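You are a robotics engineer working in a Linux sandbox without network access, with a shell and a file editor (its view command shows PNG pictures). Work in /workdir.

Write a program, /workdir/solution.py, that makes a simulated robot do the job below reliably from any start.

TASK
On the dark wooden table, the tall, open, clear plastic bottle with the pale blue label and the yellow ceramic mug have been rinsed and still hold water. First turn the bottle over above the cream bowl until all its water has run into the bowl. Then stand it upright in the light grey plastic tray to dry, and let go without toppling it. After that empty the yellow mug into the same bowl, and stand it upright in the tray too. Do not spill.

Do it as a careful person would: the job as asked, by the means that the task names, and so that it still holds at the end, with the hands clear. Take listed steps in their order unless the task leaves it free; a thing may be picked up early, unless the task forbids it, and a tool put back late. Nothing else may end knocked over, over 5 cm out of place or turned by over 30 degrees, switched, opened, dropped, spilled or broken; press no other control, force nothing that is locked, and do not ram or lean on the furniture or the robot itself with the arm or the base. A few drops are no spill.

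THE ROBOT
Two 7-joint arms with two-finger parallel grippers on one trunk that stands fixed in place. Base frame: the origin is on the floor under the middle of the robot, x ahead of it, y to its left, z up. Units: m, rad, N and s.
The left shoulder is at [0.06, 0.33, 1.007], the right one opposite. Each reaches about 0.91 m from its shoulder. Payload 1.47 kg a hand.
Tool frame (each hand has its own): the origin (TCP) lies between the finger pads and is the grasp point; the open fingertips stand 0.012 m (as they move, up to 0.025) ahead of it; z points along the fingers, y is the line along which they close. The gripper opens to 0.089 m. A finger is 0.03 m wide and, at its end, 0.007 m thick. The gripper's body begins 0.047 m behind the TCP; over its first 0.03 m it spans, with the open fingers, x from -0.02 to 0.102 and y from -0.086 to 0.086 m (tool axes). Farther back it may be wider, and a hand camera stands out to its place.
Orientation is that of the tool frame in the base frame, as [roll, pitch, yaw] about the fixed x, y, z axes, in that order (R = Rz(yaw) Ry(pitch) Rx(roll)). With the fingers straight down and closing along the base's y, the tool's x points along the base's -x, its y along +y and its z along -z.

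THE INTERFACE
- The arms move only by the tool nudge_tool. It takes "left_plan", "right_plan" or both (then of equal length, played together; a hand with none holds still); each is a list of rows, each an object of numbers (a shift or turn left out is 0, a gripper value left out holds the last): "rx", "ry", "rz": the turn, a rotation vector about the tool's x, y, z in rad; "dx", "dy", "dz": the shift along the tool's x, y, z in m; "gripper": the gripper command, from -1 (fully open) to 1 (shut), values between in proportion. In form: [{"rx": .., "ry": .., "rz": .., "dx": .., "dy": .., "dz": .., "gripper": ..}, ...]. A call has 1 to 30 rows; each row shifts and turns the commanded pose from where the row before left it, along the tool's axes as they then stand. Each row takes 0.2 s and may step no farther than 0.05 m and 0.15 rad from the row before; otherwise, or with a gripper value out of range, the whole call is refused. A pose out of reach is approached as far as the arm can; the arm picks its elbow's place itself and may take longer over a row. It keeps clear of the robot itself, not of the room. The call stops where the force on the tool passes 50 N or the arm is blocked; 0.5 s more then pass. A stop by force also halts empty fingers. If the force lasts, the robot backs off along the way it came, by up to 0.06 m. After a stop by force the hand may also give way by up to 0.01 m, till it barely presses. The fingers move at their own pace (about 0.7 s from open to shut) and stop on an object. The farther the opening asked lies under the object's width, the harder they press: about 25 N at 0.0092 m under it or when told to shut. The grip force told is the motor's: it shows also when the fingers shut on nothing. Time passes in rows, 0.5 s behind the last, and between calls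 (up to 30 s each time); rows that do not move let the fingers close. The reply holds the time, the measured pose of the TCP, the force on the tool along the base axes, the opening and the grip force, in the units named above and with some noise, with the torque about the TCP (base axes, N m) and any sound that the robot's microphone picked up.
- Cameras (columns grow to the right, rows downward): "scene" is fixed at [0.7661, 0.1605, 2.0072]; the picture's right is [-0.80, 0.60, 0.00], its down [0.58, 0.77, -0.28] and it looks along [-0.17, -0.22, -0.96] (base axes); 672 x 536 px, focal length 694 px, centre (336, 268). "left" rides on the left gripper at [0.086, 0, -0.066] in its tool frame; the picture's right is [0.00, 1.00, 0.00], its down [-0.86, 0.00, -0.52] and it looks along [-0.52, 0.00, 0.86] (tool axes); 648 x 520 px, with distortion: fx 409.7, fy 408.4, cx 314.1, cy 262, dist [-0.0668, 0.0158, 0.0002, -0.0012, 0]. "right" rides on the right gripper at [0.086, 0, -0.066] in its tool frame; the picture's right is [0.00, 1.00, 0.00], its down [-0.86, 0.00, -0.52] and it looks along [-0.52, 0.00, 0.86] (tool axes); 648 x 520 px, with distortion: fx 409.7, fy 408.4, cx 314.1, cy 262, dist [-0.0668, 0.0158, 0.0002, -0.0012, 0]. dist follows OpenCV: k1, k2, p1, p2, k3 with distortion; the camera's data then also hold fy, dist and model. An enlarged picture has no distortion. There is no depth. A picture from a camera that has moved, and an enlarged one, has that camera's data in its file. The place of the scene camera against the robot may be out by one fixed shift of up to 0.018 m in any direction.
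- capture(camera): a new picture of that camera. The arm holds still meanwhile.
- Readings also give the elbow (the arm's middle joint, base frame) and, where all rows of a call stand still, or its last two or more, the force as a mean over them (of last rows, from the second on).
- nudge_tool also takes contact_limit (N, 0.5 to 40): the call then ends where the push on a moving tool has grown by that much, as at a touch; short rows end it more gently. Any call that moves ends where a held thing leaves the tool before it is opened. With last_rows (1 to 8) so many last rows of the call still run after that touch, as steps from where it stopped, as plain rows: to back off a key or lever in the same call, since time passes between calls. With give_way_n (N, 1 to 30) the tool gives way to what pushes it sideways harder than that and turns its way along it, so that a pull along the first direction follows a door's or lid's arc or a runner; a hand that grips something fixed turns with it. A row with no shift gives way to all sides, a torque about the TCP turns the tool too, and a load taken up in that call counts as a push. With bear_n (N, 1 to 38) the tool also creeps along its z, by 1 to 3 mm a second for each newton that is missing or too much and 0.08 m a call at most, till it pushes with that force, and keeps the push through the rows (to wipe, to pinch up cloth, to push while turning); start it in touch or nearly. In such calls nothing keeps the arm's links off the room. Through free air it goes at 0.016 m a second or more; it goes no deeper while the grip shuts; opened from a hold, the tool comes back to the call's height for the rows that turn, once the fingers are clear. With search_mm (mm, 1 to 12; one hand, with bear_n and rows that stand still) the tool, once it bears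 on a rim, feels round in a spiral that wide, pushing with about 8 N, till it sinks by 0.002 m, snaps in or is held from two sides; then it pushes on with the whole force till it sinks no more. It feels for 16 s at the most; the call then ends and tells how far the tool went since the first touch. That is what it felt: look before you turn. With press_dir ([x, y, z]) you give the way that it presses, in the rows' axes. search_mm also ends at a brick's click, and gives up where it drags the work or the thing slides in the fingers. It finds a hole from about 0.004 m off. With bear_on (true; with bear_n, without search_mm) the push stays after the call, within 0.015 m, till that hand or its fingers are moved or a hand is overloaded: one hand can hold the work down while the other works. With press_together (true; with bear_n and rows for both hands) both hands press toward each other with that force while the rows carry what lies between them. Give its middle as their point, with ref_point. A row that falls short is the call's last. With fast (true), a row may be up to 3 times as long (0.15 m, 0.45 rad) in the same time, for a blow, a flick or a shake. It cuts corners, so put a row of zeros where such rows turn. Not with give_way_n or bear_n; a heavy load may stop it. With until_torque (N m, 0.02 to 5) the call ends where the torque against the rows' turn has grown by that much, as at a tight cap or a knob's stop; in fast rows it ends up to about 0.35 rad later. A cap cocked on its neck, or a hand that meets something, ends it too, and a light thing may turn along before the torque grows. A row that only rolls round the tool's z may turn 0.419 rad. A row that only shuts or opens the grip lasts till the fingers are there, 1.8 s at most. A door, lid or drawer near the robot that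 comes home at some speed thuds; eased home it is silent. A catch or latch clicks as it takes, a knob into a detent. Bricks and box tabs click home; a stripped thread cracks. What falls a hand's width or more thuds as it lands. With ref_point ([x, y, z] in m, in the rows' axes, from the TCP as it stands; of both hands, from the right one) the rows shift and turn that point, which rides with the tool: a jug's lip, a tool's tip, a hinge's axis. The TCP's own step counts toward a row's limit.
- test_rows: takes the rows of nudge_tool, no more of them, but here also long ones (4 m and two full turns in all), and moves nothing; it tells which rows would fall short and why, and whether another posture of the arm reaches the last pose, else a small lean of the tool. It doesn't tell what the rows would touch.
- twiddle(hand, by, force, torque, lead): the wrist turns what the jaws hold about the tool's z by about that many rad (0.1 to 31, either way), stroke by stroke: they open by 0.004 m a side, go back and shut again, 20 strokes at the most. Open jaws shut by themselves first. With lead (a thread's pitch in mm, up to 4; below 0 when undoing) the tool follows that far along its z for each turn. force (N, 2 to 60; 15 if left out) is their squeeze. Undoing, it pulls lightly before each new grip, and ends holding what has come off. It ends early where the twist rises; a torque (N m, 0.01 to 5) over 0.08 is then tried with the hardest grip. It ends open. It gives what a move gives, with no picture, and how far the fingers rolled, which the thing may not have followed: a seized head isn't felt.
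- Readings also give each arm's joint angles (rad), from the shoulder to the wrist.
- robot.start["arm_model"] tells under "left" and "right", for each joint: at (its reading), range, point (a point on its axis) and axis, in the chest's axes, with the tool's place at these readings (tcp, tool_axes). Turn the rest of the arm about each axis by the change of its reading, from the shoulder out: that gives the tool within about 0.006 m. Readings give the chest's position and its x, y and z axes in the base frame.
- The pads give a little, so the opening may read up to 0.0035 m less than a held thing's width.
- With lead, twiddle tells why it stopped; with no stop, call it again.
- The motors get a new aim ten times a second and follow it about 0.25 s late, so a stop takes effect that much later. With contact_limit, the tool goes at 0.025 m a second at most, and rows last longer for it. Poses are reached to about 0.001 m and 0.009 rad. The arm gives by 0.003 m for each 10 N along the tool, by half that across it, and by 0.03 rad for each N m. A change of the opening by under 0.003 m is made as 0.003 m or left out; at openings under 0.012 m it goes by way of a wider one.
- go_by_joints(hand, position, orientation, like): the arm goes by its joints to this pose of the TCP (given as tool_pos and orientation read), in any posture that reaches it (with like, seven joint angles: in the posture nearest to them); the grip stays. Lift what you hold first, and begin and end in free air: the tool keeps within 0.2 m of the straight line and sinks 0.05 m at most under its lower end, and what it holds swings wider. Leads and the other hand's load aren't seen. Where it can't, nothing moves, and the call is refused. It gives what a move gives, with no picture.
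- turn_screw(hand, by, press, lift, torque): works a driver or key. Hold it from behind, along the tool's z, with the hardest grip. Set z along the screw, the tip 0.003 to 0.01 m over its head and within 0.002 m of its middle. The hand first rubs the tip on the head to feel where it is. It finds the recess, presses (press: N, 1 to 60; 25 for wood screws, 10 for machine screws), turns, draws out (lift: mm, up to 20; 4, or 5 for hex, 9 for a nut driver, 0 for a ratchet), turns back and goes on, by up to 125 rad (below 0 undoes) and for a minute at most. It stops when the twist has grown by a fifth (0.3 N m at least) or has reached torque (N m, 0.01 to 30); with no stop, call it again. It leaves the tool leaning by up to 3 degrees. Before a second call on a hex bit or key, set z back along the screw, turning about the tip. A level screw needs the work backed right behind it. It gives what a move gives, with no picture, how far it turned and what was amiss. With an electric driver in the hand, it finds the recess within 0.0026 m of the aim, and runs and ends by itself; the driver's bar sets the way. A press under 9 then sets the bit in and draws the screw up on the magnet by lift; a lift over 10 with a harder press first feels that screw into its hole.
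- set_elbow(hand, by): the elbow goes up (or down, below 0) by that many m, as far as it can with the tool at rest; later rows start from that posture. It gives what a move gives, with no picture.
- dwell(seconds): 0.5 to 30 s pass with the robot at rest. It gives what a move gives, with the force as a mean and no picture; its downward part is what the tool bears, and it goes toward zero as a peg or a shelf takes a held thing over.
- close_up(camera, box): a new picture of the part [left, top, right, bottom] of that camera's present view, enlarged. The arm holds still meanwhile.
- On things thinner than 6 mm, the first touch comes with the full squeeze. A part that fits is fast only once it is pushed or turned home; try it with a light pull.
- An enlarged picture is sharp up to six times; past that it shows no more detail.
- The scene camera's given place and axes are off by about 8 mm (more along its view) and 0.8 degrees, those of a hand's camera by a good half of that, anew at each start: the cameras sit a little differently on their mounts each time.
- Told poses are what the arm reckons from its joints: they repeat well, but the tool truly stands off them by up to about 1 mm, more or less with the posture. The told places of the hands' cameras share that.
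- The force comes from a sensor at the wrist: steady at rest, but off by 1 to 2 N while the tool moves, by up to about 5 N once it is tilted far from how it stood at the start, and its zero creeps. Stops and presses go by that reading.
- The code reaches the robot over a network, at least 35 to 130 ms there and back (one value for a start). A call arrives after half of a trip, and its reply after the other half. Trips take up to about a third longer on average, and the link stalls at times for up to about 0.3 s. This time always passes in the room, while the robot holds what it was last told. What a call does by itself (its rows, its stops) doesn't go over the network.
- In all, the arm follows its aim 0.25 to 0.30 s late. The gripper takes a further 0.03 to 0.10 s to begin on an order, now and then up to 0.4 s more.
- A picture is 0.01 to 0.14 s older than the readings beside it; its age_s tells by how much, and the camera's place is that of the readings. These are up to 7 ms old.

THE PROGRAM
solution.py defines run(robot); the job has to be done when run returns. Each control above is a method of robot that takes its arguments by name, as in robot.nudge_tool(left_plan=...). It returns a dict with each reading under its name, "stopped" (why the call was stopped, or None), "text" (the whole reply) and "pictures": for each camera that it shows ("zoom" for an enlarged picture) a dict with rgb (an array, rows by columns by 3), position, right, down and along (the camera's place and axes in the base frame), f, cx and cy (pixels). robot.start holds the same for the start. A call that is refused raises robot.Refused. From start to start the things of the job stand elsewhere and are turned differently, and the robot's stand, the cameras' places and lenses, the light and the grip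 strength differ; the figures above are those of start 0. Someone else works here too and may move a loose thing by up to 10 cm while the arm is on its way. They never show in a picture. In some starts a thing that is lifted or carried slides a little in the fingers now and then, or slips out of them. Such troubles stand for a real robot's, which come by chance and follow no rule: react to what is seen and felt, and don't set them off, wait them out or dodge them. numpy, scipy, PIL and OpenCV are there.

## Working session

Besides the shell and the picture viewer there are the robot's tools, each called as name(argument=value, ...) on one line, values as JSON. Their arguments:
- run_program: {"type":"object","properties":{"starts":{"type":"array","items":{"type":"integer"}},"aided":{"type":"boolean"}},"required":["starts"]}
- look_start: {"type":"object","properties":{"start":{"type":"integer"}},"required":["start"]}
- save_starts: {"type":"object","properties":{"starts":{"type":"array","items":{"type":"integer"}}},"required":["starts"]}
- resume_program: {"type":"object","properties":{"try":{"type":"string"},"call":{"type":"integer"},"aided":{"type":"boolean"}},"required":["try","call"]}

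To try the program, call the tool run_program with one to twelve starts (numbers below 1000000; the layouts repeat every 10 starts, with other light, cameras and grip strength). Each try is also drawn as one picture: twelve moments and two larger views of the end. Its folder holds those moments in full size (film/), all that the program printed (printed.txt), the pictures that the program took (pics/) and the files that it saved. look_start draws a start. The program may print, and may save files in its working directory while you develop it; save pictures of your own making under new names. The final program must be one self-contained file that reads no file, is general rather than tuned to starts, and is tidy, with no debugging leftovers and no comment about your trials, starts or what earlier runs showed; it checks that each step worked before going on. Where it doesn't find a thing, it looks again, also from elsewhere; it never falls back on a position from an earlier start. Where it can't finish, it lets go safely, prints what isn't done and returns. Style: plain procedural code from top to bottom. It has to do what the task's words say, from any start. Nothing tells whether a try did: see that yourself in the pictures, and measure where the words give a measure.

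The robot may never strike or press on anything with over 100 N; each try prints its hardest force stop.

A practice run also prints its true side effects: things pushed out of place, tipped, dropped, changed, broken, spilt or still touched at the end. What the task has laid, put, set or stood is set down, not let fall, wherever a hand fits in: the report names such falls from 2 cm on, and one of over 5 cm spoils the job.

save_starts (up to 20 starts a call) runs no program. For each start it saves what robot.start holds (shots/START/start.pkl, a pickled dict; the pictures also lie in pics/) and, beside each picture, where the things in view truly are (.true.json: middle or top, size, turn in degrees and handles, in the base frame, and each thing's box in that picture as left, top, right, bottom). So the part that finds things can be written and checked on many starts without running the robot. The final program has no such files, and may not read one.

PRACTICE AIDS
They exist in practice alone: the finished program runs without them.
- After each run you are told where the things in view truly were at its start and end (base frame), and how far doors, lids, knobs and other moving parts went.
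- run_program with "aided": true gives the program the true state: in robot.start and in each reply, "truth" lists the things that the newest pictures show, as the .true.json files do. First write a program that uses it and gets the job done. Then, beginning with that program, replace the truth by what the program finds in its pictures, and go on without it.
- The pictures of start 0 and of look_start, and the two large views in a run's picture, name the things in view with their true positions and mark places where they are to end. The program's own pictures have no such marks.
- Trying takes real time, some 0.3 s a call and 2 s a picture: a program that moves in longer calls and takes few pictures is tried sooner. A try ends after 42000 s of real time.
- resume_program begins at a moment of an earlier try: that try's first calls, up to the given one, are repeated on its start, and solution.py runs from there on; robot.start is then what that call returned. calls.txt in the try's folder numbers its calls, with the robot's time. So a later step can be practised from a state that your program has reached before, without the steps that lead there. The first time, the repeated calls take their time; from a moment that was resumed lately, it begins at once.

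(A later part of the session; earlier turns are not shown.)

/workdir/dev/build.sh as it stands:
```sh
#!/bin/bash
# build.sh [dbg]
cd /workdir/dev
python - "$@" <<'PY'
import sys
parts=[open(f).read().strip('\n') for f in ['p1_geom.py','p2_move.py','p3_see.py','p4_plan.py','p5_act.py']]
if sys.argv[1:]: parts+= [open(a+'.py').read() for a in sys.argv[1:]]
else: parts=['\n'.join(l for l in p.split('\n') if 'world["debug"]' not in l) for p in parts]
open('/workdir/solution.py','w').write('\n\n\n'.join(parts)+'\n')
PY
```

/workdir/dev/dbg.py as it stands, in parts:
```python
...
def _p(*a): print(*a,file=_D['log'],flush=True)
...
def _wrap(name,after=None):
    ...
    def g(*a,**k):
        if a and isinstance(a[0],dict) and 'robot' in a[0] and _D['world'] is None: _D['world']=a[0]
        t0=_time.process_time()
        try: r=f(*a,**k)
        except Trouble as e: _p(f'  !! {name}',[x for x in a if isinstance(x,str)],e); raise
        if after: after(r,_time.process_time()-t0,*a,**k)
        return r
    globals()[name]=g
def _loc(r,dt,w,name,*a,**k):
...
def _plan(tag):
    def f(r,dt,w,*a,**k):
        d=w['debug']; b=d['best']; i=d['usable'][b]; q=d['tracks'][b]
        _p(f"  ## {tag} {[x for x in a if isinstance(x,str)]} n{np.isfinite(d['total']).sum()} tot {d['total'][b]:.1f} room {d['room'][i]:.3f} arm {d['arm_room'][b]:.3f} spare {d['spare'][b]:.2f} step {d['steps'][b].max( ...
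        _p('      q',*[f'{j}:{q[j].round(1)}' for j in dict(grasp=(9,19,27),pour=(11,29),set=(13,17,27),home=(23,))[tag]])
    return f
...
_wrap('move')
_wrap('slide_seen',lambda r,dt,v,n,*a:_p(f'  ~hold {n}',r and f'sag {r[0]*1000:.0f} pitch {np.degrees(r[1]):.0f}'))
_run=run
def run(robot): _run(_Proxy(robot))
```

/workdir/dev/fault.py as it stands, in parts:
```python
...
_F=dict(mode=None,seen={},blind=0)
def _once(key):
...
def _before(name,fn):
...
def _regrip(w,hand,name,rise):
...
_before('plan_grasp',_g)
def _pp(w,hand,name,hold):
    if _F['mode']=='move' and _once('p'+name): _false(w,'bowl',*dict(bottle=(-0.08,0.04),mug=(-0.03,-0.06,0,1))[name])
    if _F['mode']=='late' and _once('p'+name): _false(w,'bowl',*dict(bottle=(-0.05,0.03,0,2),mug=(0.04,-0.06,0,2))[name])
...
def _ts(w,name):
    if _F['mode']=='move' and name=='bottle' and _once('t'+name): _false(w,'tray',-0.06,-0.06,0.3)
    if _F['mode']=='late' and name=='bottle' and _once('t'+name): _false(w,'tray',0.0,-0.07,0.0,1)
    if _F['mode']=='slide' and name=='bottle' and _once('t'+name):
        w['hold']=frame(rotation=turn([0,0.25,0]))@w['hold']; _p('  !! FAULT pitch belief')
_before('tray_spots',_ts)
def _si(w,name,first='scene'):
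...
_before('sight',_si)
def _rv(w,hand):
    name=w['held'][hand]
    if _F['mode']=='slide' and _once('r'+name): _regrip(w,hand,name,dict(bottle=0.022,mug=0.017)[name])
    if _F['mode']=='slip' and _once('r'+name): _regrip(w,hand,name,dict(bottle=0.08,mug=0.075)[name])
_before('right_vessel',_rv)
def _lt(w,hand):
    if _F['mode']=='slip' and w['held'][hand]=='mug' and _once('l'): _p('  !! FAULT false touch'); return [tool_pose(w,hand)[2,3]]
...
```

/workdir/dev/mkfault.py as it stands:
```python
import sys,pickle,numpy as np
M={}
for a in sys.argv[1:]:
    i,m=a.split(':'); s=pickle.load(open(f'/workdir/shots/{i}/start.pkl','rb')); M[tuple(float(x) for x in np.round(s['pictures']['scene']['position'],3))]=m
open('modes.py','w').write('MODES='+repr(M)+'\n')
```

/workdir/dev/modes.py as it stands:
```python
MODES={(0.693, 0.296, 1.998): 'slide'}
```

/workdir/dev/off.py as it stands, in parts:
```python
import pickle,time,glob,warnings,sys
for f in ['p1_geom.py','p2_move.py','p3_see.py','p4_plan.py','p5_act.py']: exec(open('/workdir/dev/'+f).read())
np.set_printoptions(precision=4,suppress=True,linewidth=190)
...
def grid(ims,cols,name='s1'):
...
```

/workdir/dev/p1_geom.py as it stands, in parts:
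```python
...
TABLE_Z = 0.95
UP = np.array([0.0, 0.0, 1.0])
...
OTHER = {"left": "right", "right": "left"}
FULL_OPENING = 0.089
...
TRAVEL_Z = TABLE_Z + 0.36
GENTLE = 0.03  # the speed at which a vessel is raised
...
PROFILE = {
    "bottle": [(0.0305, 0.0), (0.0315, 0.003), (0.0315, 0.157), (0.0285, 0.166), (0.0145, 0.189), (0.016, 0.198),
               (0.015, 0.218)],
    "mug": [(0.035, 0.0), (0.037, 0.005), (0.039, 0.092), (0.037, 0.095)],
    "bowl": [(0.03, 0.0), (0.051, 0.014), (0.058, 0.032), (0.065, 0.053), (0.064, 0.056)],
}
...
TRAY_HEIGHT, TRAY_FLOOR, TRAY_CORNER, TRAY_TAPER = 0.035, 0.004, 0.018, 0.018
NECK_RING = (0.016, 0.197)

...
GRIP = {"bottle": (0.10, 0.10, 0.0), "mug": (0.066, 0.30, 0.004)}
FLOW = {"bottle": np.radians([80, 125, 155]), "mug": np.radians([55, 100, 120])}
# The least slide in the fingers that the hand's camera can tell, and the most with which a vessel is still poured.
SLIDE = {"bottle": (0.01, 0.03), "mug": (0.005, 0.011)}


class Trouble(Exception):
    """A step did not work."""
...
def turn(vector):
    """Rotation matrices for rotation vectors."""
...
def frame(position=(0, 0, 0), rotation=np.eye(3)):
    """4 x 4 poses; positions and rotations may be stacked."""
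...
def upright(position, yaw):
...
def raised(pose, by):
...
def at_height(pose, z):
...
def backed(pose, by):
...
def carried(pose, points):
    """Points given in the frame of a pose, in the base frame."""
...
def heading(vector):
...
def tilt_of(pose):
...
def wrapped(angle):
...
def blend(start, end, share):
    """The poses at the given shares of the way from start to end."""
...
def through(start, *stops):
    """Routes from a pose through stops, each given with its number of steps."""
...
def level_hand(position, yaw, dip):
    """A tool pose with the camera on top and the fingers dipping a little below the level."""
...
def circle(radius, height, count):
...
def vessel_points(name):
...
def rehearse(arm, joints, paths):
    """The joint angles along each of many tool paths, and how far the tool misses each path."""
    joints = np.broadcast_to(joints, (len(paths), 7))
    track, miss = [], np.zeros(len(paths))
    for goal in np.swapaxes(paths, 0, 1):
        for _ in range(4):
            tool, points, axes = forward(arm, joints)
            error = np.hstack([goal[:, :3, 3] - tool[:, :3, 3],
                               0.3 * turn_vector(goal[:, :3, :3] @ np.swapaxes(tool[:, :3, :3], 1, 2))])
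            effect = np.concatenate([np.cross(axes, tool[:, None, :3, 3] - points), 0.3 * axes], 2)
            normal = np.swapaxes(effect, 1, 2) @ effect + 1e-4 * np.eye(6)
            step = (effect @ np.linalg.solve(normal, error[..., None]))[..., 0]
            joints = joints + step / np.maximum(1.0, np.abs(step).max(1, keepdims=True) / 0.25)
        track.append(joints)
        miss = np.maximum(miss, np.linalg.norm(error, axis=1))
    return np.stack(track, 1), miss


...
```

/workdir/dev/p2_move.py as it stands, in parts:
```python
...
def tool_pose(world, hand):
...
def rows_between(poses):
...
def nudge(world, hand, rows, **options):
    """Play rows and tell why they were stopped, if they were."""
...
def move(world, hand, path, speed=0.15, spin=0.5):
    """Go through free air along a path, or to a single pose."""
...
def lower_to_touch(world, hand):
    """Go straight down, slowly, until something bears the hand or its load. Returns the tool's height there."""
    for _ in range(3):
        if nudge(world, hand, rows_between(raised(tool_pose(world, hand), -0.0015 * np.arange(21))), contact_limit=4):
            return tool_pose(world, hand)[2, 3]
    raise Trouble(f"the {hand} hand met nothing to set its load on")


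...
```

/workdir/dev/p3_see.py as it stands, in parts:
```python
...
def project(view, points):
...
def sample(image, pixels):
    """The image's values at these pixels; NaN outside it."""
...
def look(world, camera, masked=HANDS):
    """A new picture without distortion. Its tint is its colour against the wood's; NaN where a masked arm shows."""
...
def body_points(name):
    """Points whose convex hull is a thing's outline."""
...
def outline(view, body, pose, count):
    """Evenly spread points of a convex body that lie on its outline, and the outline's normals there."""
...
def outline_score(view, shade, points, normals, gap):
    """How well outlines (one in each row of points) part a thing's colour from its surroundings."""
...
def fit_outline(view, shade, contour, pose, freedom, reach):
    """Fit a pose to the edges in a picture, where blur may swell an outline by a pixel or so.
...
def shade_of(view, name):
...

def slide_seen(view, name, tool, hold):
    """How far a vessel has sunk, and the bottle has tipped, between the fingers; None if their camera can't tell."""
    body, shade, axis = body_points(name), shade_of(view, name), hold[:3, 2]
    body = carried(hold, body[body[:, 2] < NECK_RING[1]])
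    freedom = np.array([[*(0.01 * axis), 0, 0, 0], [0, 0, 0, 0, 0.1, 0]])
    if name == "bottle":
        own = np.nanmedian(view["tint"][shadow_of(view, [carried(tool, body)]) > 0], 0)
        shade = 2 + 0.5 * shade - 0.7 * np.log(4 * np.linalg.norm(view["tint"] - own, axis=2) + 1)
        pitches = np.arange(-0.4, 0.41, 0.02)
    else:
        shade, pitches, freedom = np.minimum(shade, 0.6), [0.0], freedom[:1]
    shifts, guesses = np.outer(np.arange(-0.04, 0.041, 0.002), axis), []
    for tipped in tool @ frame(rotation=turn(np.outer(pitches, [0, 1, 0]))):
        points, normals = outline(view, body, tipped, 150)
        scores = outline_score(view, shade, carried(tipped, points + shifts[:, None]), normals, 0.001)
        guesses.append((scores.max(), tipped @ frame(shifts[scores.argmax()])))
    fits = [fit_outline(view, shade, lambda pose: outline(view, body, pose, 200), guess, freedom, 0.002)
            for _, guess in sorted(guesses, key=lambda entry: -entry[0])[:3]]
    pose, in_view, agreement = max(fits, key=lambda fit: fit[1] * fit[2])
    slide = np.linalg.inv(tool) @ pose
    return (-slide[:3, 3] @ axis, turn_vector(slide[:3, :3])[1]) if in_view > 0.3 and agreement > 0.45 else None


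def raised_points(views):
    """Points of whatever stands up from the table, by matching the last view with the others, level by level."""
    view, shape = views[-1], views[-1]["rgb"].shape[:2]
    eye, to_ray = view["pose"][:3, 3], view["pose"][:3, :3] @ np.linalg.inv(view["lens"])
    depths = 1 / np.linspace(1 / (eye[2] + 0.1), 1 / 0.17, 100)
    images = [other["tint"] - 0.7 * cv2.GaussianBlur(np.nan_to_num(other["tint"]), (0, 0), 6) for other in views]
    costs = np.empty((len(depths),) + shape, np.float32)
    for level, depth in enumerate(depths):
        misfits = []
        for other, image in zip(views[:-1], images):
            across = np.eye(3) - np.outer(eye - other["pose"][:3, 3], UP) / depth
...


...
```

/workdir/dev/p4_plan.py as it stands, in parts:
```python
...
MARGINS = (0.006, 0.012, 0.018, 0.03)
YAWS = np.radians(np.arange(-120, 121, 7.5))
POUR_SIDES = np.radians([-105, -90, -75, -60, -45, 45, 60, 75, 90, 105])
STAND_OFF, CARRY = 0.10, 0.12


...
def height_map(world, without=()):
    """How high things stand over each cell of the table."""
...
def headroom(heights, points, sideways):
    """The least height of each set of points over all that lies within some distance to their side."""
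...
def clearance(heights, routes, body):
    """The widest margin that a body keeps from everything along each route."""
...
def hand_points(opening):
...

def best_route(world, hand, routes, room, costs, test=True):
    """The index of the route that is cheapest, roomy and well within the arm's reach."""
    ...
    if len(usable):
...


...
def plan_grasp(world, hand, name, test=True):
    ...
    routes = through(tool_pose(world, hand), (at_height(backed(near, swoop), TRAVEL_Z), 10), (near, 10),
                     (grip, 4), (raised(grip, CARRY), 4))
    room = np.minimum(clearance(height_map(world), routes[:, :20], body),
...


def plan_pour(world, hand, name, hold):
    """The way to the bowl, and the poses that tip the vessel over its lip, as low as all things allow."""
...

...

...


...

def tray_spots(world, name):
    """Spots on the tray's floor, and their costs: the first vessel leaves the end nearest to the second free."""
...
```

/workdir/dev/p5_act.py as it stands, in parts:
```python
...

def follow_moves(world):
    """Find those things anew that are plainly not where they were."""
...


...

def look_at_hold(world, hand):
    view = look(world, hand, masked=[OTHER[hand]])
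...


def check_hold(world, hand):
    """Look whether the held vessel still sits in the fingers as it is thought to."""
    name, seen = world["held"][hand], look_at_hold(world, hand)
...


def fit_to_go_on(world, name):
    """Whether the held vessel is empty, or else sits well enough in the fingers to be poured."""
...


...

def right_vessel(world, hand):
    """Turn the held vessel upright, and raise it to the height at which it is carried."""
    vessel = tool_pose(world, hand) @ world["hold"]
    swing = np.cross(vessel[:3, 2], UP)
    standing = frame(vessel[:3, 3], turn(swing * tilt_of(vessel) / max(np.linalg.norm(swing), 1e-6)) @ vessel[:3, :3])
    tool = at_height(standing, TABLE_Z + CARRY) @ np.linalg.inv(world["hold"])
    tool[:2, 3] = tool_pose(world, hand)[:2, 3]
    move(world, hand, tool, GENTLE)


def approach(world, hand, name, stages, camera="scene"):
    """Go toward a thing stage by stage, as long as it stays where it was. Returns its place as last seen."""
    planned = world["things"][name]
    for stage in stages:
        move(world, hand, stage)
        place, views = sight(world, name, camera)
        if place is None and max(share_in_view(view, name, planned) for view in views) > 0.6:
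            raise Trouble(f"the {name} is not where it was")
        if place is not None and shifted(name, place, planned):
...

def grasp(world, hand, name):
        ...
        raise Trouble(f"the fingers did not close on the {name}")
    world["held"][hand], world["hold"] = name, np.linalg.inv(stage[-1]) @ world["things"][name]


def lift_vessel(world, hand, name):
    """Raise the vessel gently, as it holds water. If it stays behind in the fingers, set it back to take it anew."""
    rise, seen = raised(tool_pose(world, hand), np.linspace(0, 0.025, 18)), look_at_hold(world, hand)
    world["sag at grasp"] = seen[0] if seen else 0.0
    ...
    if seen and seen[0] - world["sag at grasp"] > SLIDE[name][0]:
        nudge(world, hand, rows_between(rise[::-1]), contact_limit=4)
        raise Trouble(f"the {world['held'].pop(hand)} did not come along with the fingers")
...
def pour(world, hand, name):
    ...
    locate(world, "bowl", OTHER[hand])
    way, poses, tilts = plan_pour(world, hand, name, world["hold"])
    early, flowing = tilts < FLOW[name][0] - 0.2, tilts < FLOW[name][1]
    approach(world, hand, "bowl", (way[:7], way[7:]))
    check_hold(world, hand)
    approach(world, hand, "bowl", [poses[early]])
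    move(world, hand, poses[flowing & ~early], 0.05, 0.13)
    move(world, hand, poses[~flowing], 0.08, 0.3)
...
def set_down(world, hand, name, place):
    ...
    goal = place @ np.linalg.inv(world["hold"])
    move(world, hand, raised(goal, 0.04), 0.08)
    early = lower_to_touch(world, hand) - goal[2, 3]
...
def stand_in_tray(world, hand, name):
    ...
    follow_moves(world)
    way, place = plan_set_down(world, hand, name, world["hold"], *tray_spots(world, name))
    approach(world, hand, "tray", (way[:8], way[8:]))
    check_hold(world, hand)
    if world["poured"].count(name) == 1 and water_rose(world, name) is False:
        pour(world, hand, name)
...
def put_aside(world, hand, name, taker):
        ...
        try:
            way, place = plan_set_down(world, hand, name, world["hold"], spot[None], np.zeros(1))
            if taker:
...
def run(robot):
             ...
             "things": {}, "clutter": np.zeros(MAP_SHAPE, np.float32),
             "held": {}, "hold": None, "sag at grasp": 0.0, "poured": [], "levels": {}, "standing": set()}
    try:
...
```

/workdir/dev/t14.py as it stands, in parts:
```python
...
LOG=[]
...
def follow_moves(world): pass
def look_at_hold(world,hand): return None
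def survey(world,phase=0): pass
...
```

```bash
cd /workdir/dev; mkdir -p v021; cp p[1-5]_*.py v021/; python - <<'E'
def sub(s,a,b,n=1):
    assert s.count(a)>=1,a
    return s.replace(a,b)
s=open('p1_geom.py').read()
s=sub(s,"NECK_RING = (0.016, 0.197)","NECK_RING = (0.015, 0.2)")
s=sub(s,'''SLIDE = {"bottle": (0.01, 0.03), "mug": (0.005, 0.011)}
''','''SLIDE = {"bottle": (0.01, 0.025), "mug": (0.006, 0.011)}
# How high a vessel is carried. The bottle's neck would catch in the fingers; the mug has nothing to catch it.
CARRY = {"bottle": 0.12, "mug": 0.025}
''')
open('p1_geom.py','w').write(s)

s=open('p3_see.py').read()
old=s[s.index("def slide_seen("):s.index("def raised_points(")]
new='''def bottle_sag(view, tool, hold):
    """How far the bottle has sunk between the fingers, if that has brought its white ring into their camera's view."""
    sags, depths = np.mgrid[-20:71, -16:7:2].reshape(2, -1, 1, 1) * 0.001
    ring = carried(hold, circle(*NECK_RING, 90))
    bands = carried(tool, ring[np.argsort(ring[:, 2])[:28]] - sags * hold[:3, 2] + depths * UP)
    light = np.array([sample(view["tint"].mean(2), project(view, bands + aside * view["pose"][:3, 1]))
                      for aside in (-0.0008, 0.0008, -0.004, 0.004)])
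    scores = np.percentile(np.nan_to_num(light[:2].min(0) - light[2:].max(0)), 35, axis=1)
    return sags.flat[scores.argmax()] if scores.max() > 0.11 else None


def mug_sag(view, tool, hold):
    """How far the mug has sunk between the fingers, by its outline; None if their camera can't tell."""
    body, shade = carried(hold, body_points("mug")), np.minimum(shade_of(view, "mug"), 0.6)
    ways = np.array([-hold[:3, 2], UP])

    def score(pose):
        points, normals = outline(view, body, pose, 150)
        return outline_score(view, shade, carried(pose, points), normals, 0.001)

    guess = max(tool @ frame(np.mgrid[-20:45:2, -9:4:3].reshape(2, -1).T @ ways * 0.001), key=score)
    pose, in_view, agreement = fit_outline(view, shade, lambda pose: outline(view, body, pose, 200), guess,
                                           np.hstack([0.01 * ways, 0 * ways]), 0.003)
    return (np.linalg.inv(tool) @ pose)[0, 3] / ways[0, 0] if in_view > 0.3 and agreement > 0.45 else None


'''
s=s.replace(old,new)
open('p3_see.py','w').write(s)

s=open('p4_plan.py').read()
s=sub(s,"STAND_OFF, CARRY = 0.10, 0.12\n","GAPS = (0.025, 0.1)  # kept under a load on its way: the low one, or the high one where the arm needs more room\nSTAND_OFF, HOVER = 0.10, 0.04\n")
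s=sub(s,'''def best_route(''','''def load_points(world, hand):
    return np.vstack([hand_points(world["reading"][hand + "_opening"]),
                      carried(world["hold"], vessel_points(world["held"][hand]))])


def needed_lift(heights, routes, body, gap):
    """How far the poses of each route have to be raised, smoothly, for a body to keep a gap above all things."""
    lift = np.maximum(gap - headroom(heights, carried(np.float32(routes), np.float32(body)), 0.012), 0)
    return np.maximum(lift, cv2.blur(cv2.dilate(lift, np.ones((1, 3))), (3, 1)))


def carry_ways(world, hand, goals, gaps):
    """Ways for the held vessel toward each goal, straight but arched over the things between; and their costs."""
    heights = height_map(world, world["held"].values())
    ways = blend(tool_pose(world, hand), goals, np.linspace(0, 1, 12))
    lift = needed_lift(heights + 0.015 * (heights > 0), ways, load_points(world, hand), gaps[:, None])
    return raised(ways, lift), 10 * lift.max(1)


def best_route(''')
s=sub(s,"(raised(grip, CARRY), 4))","(raised(grip, CARRY[name]), 4))")
old=s[s.index("def plan_pour("):s.index("def tray_spots(")]
new='''def plan_pour(world, hand, name):
    """The way to the bowl's side, and the poses that tip the vessel over its lip, as low as all things allow."""
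    yaw, side, gap = (grid.ravel() for grid in np.meshgrid(YAWS, POUR_SIDES, GAPS))
    hold, tilts = world["hold"], np.linspace(0, FLOW[name][2], 18)
    way = upright([0, 0, 0], yaw + side)[:, None, :3, :3]
    spout = side - heading((level_hand([0, 0, 0], 0.0, GRIP[name][1]) @ hold)[:3, 0])
    radius, height = PROFILE[name][-1]
    lip = upright([0, 0, 0], spout) @ frame([radius, 0, height])
    short = np.interp(tilts, [0, FLOW[name][0] - 0.2], [0.09, 0.022])[:, None]
    aim = world["things"]["bowl"][:3, 3] + (PROFILE["bowl"][-1][1] + 0.015) * UP - short * way[..., 0]
    tools = frame(aim, way @ turn(np.outer(tilts, [0, 1, 0]))) @ np.linalg.inv(hold @ lip)[:, None]

    heights, body = height_map(world, [name]), load_points(world, hand)
    lift = needed_lift(heights, tools, body, np.interp(tilts, [0, FLOW[name][0]], [CARRY[name], 0.01]))
    tools = raised(tools, lift)

    ways, costs = carry_ways(world, hand, tools[:, 0], gap)
    flowing = (tilts > FLOW[name][0]) & (tilts < FLOW[name][1])
    costs += 50 * lift[:, flowing].mean(1) + 5 * lift[:, -1] + 10 * lift[:, 0]
    costs[(lift[:, flowing].mean(1) > 0.07) | ((name == "mug") & (np.abs(wrapped(spout)) < 1.2))] = np.inf
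    best = best_route(world, hand, np.concatenate([ways, tools], 1), clearance(heights, ways, body), costs)
    world["debug"].update(yaw=yaw[best], side=side[best], lift=lift[best], foot=(np.concatenate([ways, tools], 1)[best] @ hold)[:, 2, 3] - TABLE_Z)
    return ways[best], tools[best], tilts


def plan_set_down(world, hand, name, spots, spot_costs):
    """The way to a pose over one of the spots, where the vessel can be lowered and left; and how it will stand."""
    spot, yaw, gap = (grid.ravel() for grid in np.meshgrid(np.arange(len(spots)), YAWS, GAPS))
    hold = world["hold"]
    stands = upright(spots[spot], yaw + heading((level_hand([0, 0, 0], 0.0, GRIP[name][1]) @ hold)[:3, 0]))
    heights, shape = height_map(world, [name]), carried(stands, vessel_points(name))
    leeway = np.zeros(len(stands))
    for margin in MARGINS:
        leeway[headroom(heights, shape, margin) > -0.002] = margin

    tools = stands @ np.linalg.inv(hold)
    ways, costs = carry_ways(world, hand, raised(tools, CARRY[name]), gap)
    away = backed(tools, STAND_OFF)
    routes = np.concatenate([ways, through(ways[:, -1], (raised(tools, max(CARRY[name], HOVER)), 2), (tools, 4),
                                           (away, 4), (at_height(away, TRAVEL_Z), 6))], 1)
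    room = np.min([leeway, clearance(heights, routes, hand_points(FULL_OPENING)),
                   clearance(heights, routes[:, :14], carried(hold, vessel_points(name)))], 0)
    best = best_route(world, hand, routes, room, costs + spot_costs[spot] + 0.01 / np.maximum(leeway, 0.001))
    world["debug"].update(yaw=yaw[best], spot=spot[best], foot=(routes[best, :14] @ hold)[:, 2, 3] - TABLE_Z)
    return routes[best, :14], stands[best]


'''
s=s.replace(old,new)
open('p4_plan.py','w').write(s)

s=open('p5_act.py').read()
old=s[s.index("def look_at_hold("):s.index("def fit_to_go_on(")]
new='''def sag_seen(world, hand):
    """How far the held vessel has sunk between the fingers, beyond what is known of; 0 if none shows."""
    view, measure = look(world, hand, masked=[OTHER[hand]]), {"bottle": bottle_sag, "mug": mug_sag}[world["held"][hand]]
    sag = measure(view, tool_pose(world, hand), world["hold"])
    return 0.0 if sag is None else sag - world["sag bias"]


def check_hold(world, hand):
    """Look whether the held vessel still sits in the fingers as it is thought to."""
    name, sag = world["held"][hand], sag_seen(world, hand)
    if abs(sag) > SLIDE[name][0]:
        world["hold"] = backed(world["hold"], sag)
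        raise Trouble(f"the {name} slid in the fingers")


'''
s=s.replace(old,new)
old=s[s.index("def right_vessel("):s.index("def approach(")]
new='''def right_vessel(world, hand):
    """Turn the held vessel upright, and raise it to where it is carried; if it was tipped, well above the bowl."""
    vessel = tool_pose(world, hand) @ world["hold"]
    swing = np.cross(vessel[:3, 2], UP)
    standing = frame(vessel[:3, 3], turn(swing * tilt_of(vessel) / max(np.linalg.norm(swing), 1e-6)) @ vessel[:3, :3])
    height = CARRY[world["held"][hand]] if tilt_of(vessel) < 0.1 else 0.12
    tool = at_height(standing, max(vessel[2, 3], TABLE_Z + height)) @ np.linalg.inv(world["hold"])
    tool[:2, 3] = tool_pose(world, hand)[:2, 3]
    move(world, hand, tool, GENTLE)


'''
s=s.replace(old,new)
s=sub(s,'''    """Go toward a thing stage by stage, as long as it stays where it was. Returns its place as last seen."""''','''    """Go toward a thing stage by stage, while it and the hand's load stay put. Returns its place as last seen."""''')
s=sub(s,'''        move(world, hand, stage)
        place, views = sight''','''        move(world, hand, stage)
        if hand in world["held"]:
            check_hold(world, hand)
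        place, views = sight''')
s=sub(s,'''np.linalg.inv(stage[-1]) @ world["things"][name]
''','''np.linalg.inv(stage[-1]) @ world["things"][name]
    world["sag bias"] += sag_seen(world, hand)
''')
old=s[s.index("    rise, seen = raised("):s.index("        nudge(world, hand, rows_between(rise")]
s=s.replace(old,'''    rise = raised(tool_pose(world, hand), np.linspace(0, CARRY["mug"], 18))
    move(world, hand, rise[-1], GENTLE)
    if sag_seen(world, hand) > SLIDE[name][0]:
''')
s=sub(s,'''    check_hold(world, hand)
    follow_moves(world)''','''    follow_moves(world)''')
s=sub(s,'''plan_pour(world, hand, name, world["hold"])''','''plan_pour(world, hand, name)''')
s=sub(s,'''    approach(world, hand, "bowl", (way[:7], way[7:]))
    check_hold(world, hand)
    approach(world, hand, "bowl", [poses[early]])
''','''    approach(world, hand, "bowl", (way[:6], way[6:], poses[early]))
''')
s=sub(s,'''(way[:8], way[8:]))
    check_hold(world, hand)
''','''(way[:6], way[6:]))
''')
s=sub(s,'''name, world["hold"], *tray_spots''','''name, *tray_spots''')
s=sub(s,'''name, world["hold"], spot[None]''','''name, spot[None]''')
s=sub(s,"raised(goal, 0.04), 0.08)","raised(goal, HOVER), 0.08)")
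s=sub(s,'"sag at grasp": 0.0','"sag bias": 0.0')
s=sub(s,'''    world["sag bias"] += sag_seen(world, hand)
''','''    world["sag bias"] = 0.0
    world["sag bias"] = sag_seen(world, hand)
''')
open('p5_act.py','w').write(s)
s=open('p2_move.py').read()
s=sub(s,"    for _ in range(3):\n        if nudge","    for _ in range(4):\n        if nudge")
open('p2_move.py','w').write(s)

s=open('dbg.py').read()
a=s.index("_wrap('slide_seen'"); b=s.index("_run=run")
s=s[:a]+"for _n in('bottle_sag','mug_sag'): _wrap(_n,(lambda n:lambda r,dt,*a:_p(f'  ~hold {n}',r and round(r*1000)))(_n))\n"+s[b:]
s=s.replace("        _p('      q',","        if 'foot' in d: _p('      foot',(d['foot'][:22]*1000).astype(int))\n        _p('      q',")
open('dbg.py','w').write(s)
s=open('t14.py').read().replace("def look_at_hold(world,hand): return None","def sag_seen(world,hand): return 0.0")
s=s.replace("        return r\n    globals()[n]=g","        if os.environ.get('FOOT') and 'foot' in d: LOG.append('\\n      '+str((d['foot'][:21]*1000).astype(int))+(str((d['lift'][7:15]*1000).astype(int)) if 'lift' in d else '')+'\\n')\n        return r\n    globals()[n]=g")
open('t14.py','w').write(s)
E
grep -n "sag at\|sag bias" *.py | cut -c1-120 | grep -v "^old\|^final\|^good"; FOOT=1 python t14.py 0 1 2>&1 | cut -c1-200
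```

```text
p5_act.py:71:    return 0.0 if sag is None else sag - world["sag bias"]
p5_act.py:175:    world["sag bias"] = 0.0
p5_act.py:176:    world["sag bias"] = sag_seen(world, hand)
p5_act.py:302:             "held": {}, "hold": None, "sag bias": 0.0, "poured": [], "levels": {}, "standing": set()}
0 ok Gl(30 n29 r12 a63 s0.8 v0.13) Pl(0/-90 n2 r30 a75 s0.2 v0.23) 
      [119 125 130 135 140 145 150 155 160 165 170 176 176 170 165 157 154 150 145 141 133][153 112  77  51  38  28  18  10]
 Sl(38 n141 r18 a102 s0.2 v0.24) 
      [176 171 166 161 157 152 147 142 138 133 128 123 123 123]
 Gr(-45 n7 r30 a107 s0.8 v0.17) Pr(-22/75 n40 r18 a97 s0.6 v0.24) 
      [24 25 26 27 27 28 29 30 36 42 48 48 33 39 46 55 65 75 83 89 92][52 43 36 31 30 28 26 25]
 Sr(15 n32 r12 a109 s0.8 v0.13) 
      [67 66 55 43 31 31 30 45 60 75 74 74 59 43]
 maxv 0.9
1 ok Gl(30 n30 r18 a64 s0.8 v0.13) Pl(-7/-90 n40 r30 a68 s0.8 v0.19) 
      [119 125 130 135 140 145 150 155 160 165 170 176 176 171 166 158 155 150 145 139 131][151 110  67  32  10   2   0   0]
 Sl(38 n145 r12 a104 s0.7 v0.14) 
      [176 171 166 161 157 152 147 142 138 133 128 123 123 123]
 Gr(-45 n7 r30 a107 s0.8 v0.17) Pr(-7/60 n53 r18 a92 s0.5 v0.34) 
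      [24 25 26 26 27 28 28 29 30 30 31 32 32 37 45 54 65 75 83 88 90][50 41 32 25 19 15 11  8]
 Sr(15 n11 r12 a112 s0.8 v0.14) 
      [96 96 95 90 82 60 58 60 75 75 74 74 59 43]
 maxv 1.4
```

```bash
cd /workdir/dev; python - <<'E'
def sub(s,a,b):
    assert s.count(a)==1,a
    return s.replace(a,b)
s=open('p4_plan.py').read()
s=sub(s,'''    short = np.interp(tilts, [0, FLOW[name][0] - 0.2], [0.09, 0.022])[:, None]
''','''    beside = PROFILE["bowl"][-1][0] + 0.025 + np.max(PROFILE[name], 0)[0] - radius
    short = np.interp(tilts, [0, FLOW[name][0] - 0.2], [beside, 0.022])[:, None]
''')
s=sub(s,'''    lift = needed_lift(heights, tools, body, np.interp(tilts, [0, FLOW[name][0]], [CARRY[name], 0.01]))
''','''    lift = needed_lift(heights, tools, body, 0.01) + np.interp(tilts, [0, FLOW[name][0]], [CARRY[name] - 0.01, 0])
''')
open('p4_plan.py','w').write(s)
s=open('p5_act.py').read()
s=sub(s,'''    world["sag bias"] = 0.0
    world["sag bias"] = sag_seen(world, hand)
''','''    world["sag at grasp"] = sag_seen(world, hand, 0.0)
''')
s=sub(s,'''def sag_seen(world, hand):
    """How far the held vessel has sunk between the fingers, beyond what is known of; 0 if none shows."""
    view, measure = look(world, hand, masked=[OTHER[hand]]), {"bottle": bottle_sag, "mug": mug_sag}[world["held"][hand]]
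    sag = measure(view, tool_pose(world, hand), world["hold"])
    return 0.0 if sag is None else sag - world["sag bias"]
''','''def sag_seen(world, hand, bias):
    """How far the held vessel has sunk between the fingers, beyond what is known of; 0 if none shows."""
    measure = bottle_sag if world["held"][hand] == "bottle" else mug_sag
    sag = measure(look(world, hand, masked=[OTHER[hand]]), tool_pose(world, hand), world["hold"])
    return 0.0 if sag is None else sag - bias
''')
s=s.replace("sag_seen(world, hand)\n","sag_seen(world, hand, world[\"sag at grasp\"])\n").replace("sag_seen(world, hand) >","sag_seen(world, hand, world[\"sag at grasp\"]) >").replace('"sag bias": 0.0','"sag at grasp": 0.0')
open('p5_act.py','w').write(s)
s=open('t14.py').read().replace("def sag_seen(world,hand)","def sag_seen(world,hand,b)"); open('t14.py','w').write(s)
E
grep -n "sag_seen" p5_act.py; FOOT=1 python t14.py 0 3 2>&1 | cut -c1-200; nproc; (for a in 0 1 2 3; do python t14.py $(seq $a 4 49) > /tmp/t14_$a.txt 2>&1 & done; wait); cat /tmp/t14_?.txt | awk '{print $2}' | sort | uniq -c; cat /tmp/t14_?.txt | grep -v "^[0-9]* ok" | cut -c1-300
```

```text
67:def sag_seen(world, hand, bias):
76:    name, sag = world["held"][hand], sag_seen(world, hand, world["sag at grasp"])
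175:    world["sag at grasp"] = sag_seen(world, hand, 0.0)
182:    if sag_seen(world, hand, world["sag at grasp"]) > SLIDE[name][0]:
0 ok Gl(30 n29 r12 a63 s0.8 v0.13) Pl(0/-90 n2 r30 a75 s0.2 v0.23) 
      [119 123 127 130 134 138 141 145 149 152 156 160 160 152 148 145 142 138 133 128 121][140  99  66  48  38  28  18  10]
 Sl(38 n141 r18 a102 s0.4 v0.19) 
      [160 156 153 150 146 143 140 137 133 130 127 123 123 123]
 Gr(-45 n7 r30 a107 s0.8 v0.17) Pr(-22/75 n41 r18 a97 s0.6 v0.23) 
      [24 25 26 27 28 29 30 31 33 36 38 39 34 38 46 55 66 74 82 87 90][50 41 35 31 30 28 26 25]
 Sr(15 n32 r12 a109 s0.8 v0.13) 
      [48 48 42 37 32 32 31 46 60 75 74 74 59 43]
 maxv 0.9
3 ok Gr(-15 n22 r30 a95 s0.8 v0.17) Pr(-7/90 n40 r30 a123 s0.3 v0.19) 
      [119 120 120 120 120 120 120 120 120 120 120 120 120 112 108 105 102  98  93  86  84][98 63 33 19  8  2  0  0]
 Sr(22 n91 r12 a100 s0.3 v0.15) 
      [120 120 120 121 121 121 122 122 122 123 123 124 124 124]
 Gr(-45 n7 r30 a107 s0.8 v0.17) Pr(-15/60 n49 r18 a125 s0.4 v0.31) 
      [25 25 26 27 28 29 29 30 31 32 33 34 34 37 45 55 66 75 82 87 90][50 41 33 25 19 15 11  8]
 Sr(-7 n21 r12 a98 s0.5 v0.18) 
      [89 88 69 51 32 31 46 60 75 75 74 74 59 43]
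 maxv 1.3
2
     50 ok
```

```bash
cd /workdir/dev; python - <<'E'
s=open('fault.py').read()
a=s.index("def _rv(w,hand):"); b=s.index("def _lt(")
s=s[:a]+'''def _lv(w,hand,name):
    if (_F['mode'],name) in(('slide','bottle'),('slip','mug')) and _once('r'+name): _regrip(w,hand,name,dict(bottle=0.022,mug=0.017)[name])
_before('lift_vessel',_lv)
def _po(w,hand,name):
    if (_F['mode'],name) in(('slip','bottle'),('slide','mug')) and _once('r'+name):
        T=tool_pose(w,hand); move(w,hand,raised(T,0.0005-CARRY[name]),0.06); _regrip(w,hand,name,dict(bottle=0.045,mug=0.022)[name]); move(w,hand,T,0.06)
_before('pour',_po)
'''+s[b:]
a=s.index("    if _F['mode']=='slide' and name=='bottle' and _once('t'+name):"); b=s.index("_before('tray_spots'")
s=s[:a]+s[b:]
s=s.replace("def _pp(w,hand,name,hold):","def _pp(w,hand,name):")
open('fault.py','w').write(s)
E
python mkfault.py 3:slide 5:slip; ./build.sh dbg modes fault
```

```text
(no output)
```

run_program(starts=[60,1,9,3,5], aided=true)

```text
start 60: the program ran to its end; ended at 223 s after 153 calls; force stops 0; side effects: none; picture: runs/023_start60/film.png
truly, at the start (base frame, m): rubbing alcohol bottle middle [0.725, 0.214, 1.059], turned -16.0 degrees; prep bowl middle [0.782, -0.203, 0.978], turned -51.0 degrees; takeout tray middle [0.528, 0.168, 0.967], turned 12.0 degrees; yellow mug middle [0.57, -0.189, 0.998], turned -90.0 degrees; iron heat dial middle [0.65, 0.496, 1.063], turned to 0.0 degrees (shut 0.0, open 270.0)
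truly, at the end (base frame, m): rubbing alcohol bottle middle [0.569, 0.174, 1.063], turned -22.0 degrees; prep bowl middle [0.782, -0.203, 0.978], turned -51.0 degrees; takeout tray middle [0.528, 0.168, 0.967], turned 12.0 degrees; yellow mug middle [0.5, 0.148, 1.002], turned -40.0 degrees; iron heat dial middle [0.65, 0.496, 1.063], turned to 0.0 degrees (shut 0.0, open 270.0); steam iron middle [0.647, 0.494, 1.092], turned 22.0 degrees
truly, parts that move: iron heat dial turns from 0 (shut) to 270 (open) degrees: 0 at the start, 0 to 0 on the way, 0 at the end; spray starch bottle trigger turns from 0 (shut) to 20 (open) degrees: -0 at the start, -0 to -0 on the way, -0 at the end
Trying again: the bottle slid in the fingers
Done: the bottle is emptied into the bowl.
Done: the bottle stands in the tray.
Done: the mug is emptied into the bowl.
Done: the mug stands in the tray.

start 1: the program ran to its end; ended at 200 s after 136 calls; force stops 0; side effects: none; picture: runs/023_start1/film.png
truly, at the start (base frame, m): rubbing alcohol bottle middle [0.715, 0.22, 1.059], turned 161.0 degrees; prep bowl middle [0.719, -0.155, 0.978], turned 46.0 degrees; takeout tray middle [0.524, 0.172, 0.967], turned -91.0 degrees; yellow mug middle [0.57, -0.189, 0.998], turned -90.0 degrees
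truly, at the end (base frame, m): rubbing alcohol bottle middle [0.536, 0.216, 1.063], turned 173.0 degrees; prep bowl middle [0.719, -0.155, 0.978], turned 46.0 degrees; takeout tray middle [0.524, 0.172, 0.967], turned -91.0 degrees; yellow mug middle [0.53, 0.116, 1.002], turned -32.0 degrees; iron heat dial middle [0.65, 0.496, 1.063], turned to 0.0 degrees (shut 0.0, open 270.0); steam iron middle [0.647, 0.494, 1.092], turned 22.0 degrees
truly, parts that move: iron heat dial turns from 0 (shut) to 270 (open) degrees: 0 at the start, 0 to 0 on the way, 0 at the end; spray starch bottle trigger turns from 0 (shut) to 20 (open) degrees: -0 at the start, -0 to -0 on the way, -0 at the end
Done: the bottle is emptied into the bowl.
Done: the bottle stands in the tray.
Done: the mug is emptied into the bowl.
Done: the mug stands in the tray.

start 9: the program ran to its end; ended at 266 s after 171 calls; force stops 0; side effects: none; picture: runs/023_start9/film.png
truly, at the start (base frame, m): rubbing alcohol bottle middle [0.782, 0.212, 1.059], turned 72.0 degrees; prep bowl middle [0.808, -0.234, 0.978], turned 122.0 degrees; takeout tray middle [0.589, 0.212, 0.967], turned -79.0 degrees; yellow mug middle [0.62, -0.189, 0.998], turned -90.0 degrees
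truly, at the end (base frame, m): rubbing alcohol bottle middle [0.596, 0.263, 1.063], turned 85.0 degrees; prep bowl middle [0.808, -0.234, 0.978], turned 122.0 degrees; takeout tray middle [0.589, 0.212, 0.967], turned -79.0 degrees; yellow mug middle [0.611, 0.159, 1.002], turned -25.0 degrees; iron heat dial middle [0.7, 0.496, 1.063], turned to 0.0 degrees (shut 0.0, open 270.0)
truly, parts that move: iron heat dial turns from 0 (shut) to 270 (open) degrees: 0 at the start, 0 to 0 on the way, 0 at the end; spray starch bottle trigger turns from 0 (shut) to 20 (open) degrees: -0 at the start, -0 to -0 on the way, -0 at the end
Done: the bottle is emptied into the bowl.
Done: the bottle stands in the tray.
Done: the mug is emptied into the bowl.
Done: the mug stands in the tray.

start 3: the program ran to its end; ended at 300 s after 207 calls; force stops 0; side effects: none; picture: runs/023_start3/film.png
truly, at the start (base frame, m): rubbing alcohol bottle middle [0.677, -0.026, 1.059], turned -109.0 degrees; prep bowl middle [0.734, -0.218, 0.978], turned -173.0 degrees; takeout tray middle [0.533, 0.22, 0.967], turned -121.0 degrees; yellow mug middle [0.57, -0.189, 0.998], turned -90.0 degrees
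truly, at the end (base frame, m): rubbing alcohol bottle middle [0.575, 0.257, 1.063], turned -81.0 degrees; prep bowl middle [0.734, -0.218, 0.978], turned -173.0 degrees; takeout tray middle [0.534, 0.22, 0.967], turned -121.0 degrees; yellow mug middle [0.528, 0.187, 1.002], turned -13.0 degrees; iron heat dial middle [0.65, 0.496, 1.063], turned to 0.0 degrees (shut 0.0, open 270.0); steam iron middle [0.647, 0.494, 1.092], turned 22.0 degrees
truly, parts that move: iron heat dial turns from 0 (shut) to 270 (open) degrees: 0 at the start, 0 to 0 on the way, 0 at the end; spray starch bottle trigger turns from 0 (shut) to 20 (open) degrees: -0 at the start, -0 to -0 on the way, -0 at the end
Trying again: the bottle did not come along with the fingers
Trying again: the mug slid in the fingers
Done: the bottle is emptied into the bowl.
Done: the bottle stands in the tray.
Done: the mug is emptied into the bowl.
Done: the mug stands in the tray.

start 5: the program ran to its end; ended at 326 s after 213 calls; force stops 0; side effects: none; picture: runs/023_start5/film.png
truly, at the start (base frame, m): rubbing alcohol bottle middle [0.796, 0.197, 1.059], turned 72.0 degrees; prep bowl middle [0.772, -0.244, 0.978], turned 59.0 degrees; takeout tray middle [0.553, 0.135, 0.967], turned 82.0 degrees; yellow mug middle [0.62, -0.239, 0.998], turned -90.0 degrees
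truly, at the end (base frame, m): rubbing alcohol bottle middle [0.571, 0.182, 1.063], turned 74.0 degrees; prep bowl middle [0.772, -0.244, 0.978], turned 59.0 degrees; takeout tray middle [0.553, 0.135, 0.967], turned 82.0 degrees; yellow mug middle [0.553, 0.08, 1.002], turned -38.0 degrees; iron heat dial middle [0.7, 0.446, 1.063], turned to 0.0 degrees (shut 0.0, open 270.0); steam iron middle [0.697, 0.444, 1.092], turned 22.0 degrees
truly, parts that move: iron heat dial turns from 0 (shut) to 270 (open) degrees: 0 at the start, 0 to 0 on the way, 0 at the end; spray starch bottle trigger turns from 0 (shut) to 20 (open) degrees: -0 at the start, -0 to -0 on the way, -0 at the end
Trying again: the bottle met something above its place
Trying again: the mug did not come along with the fingers
Done: the bottle is emptied into the bowl.
Done: the bottle stands in the tray.
Done: the mug is emptied into the bowl.
Done: the mug stands in the tray.
```

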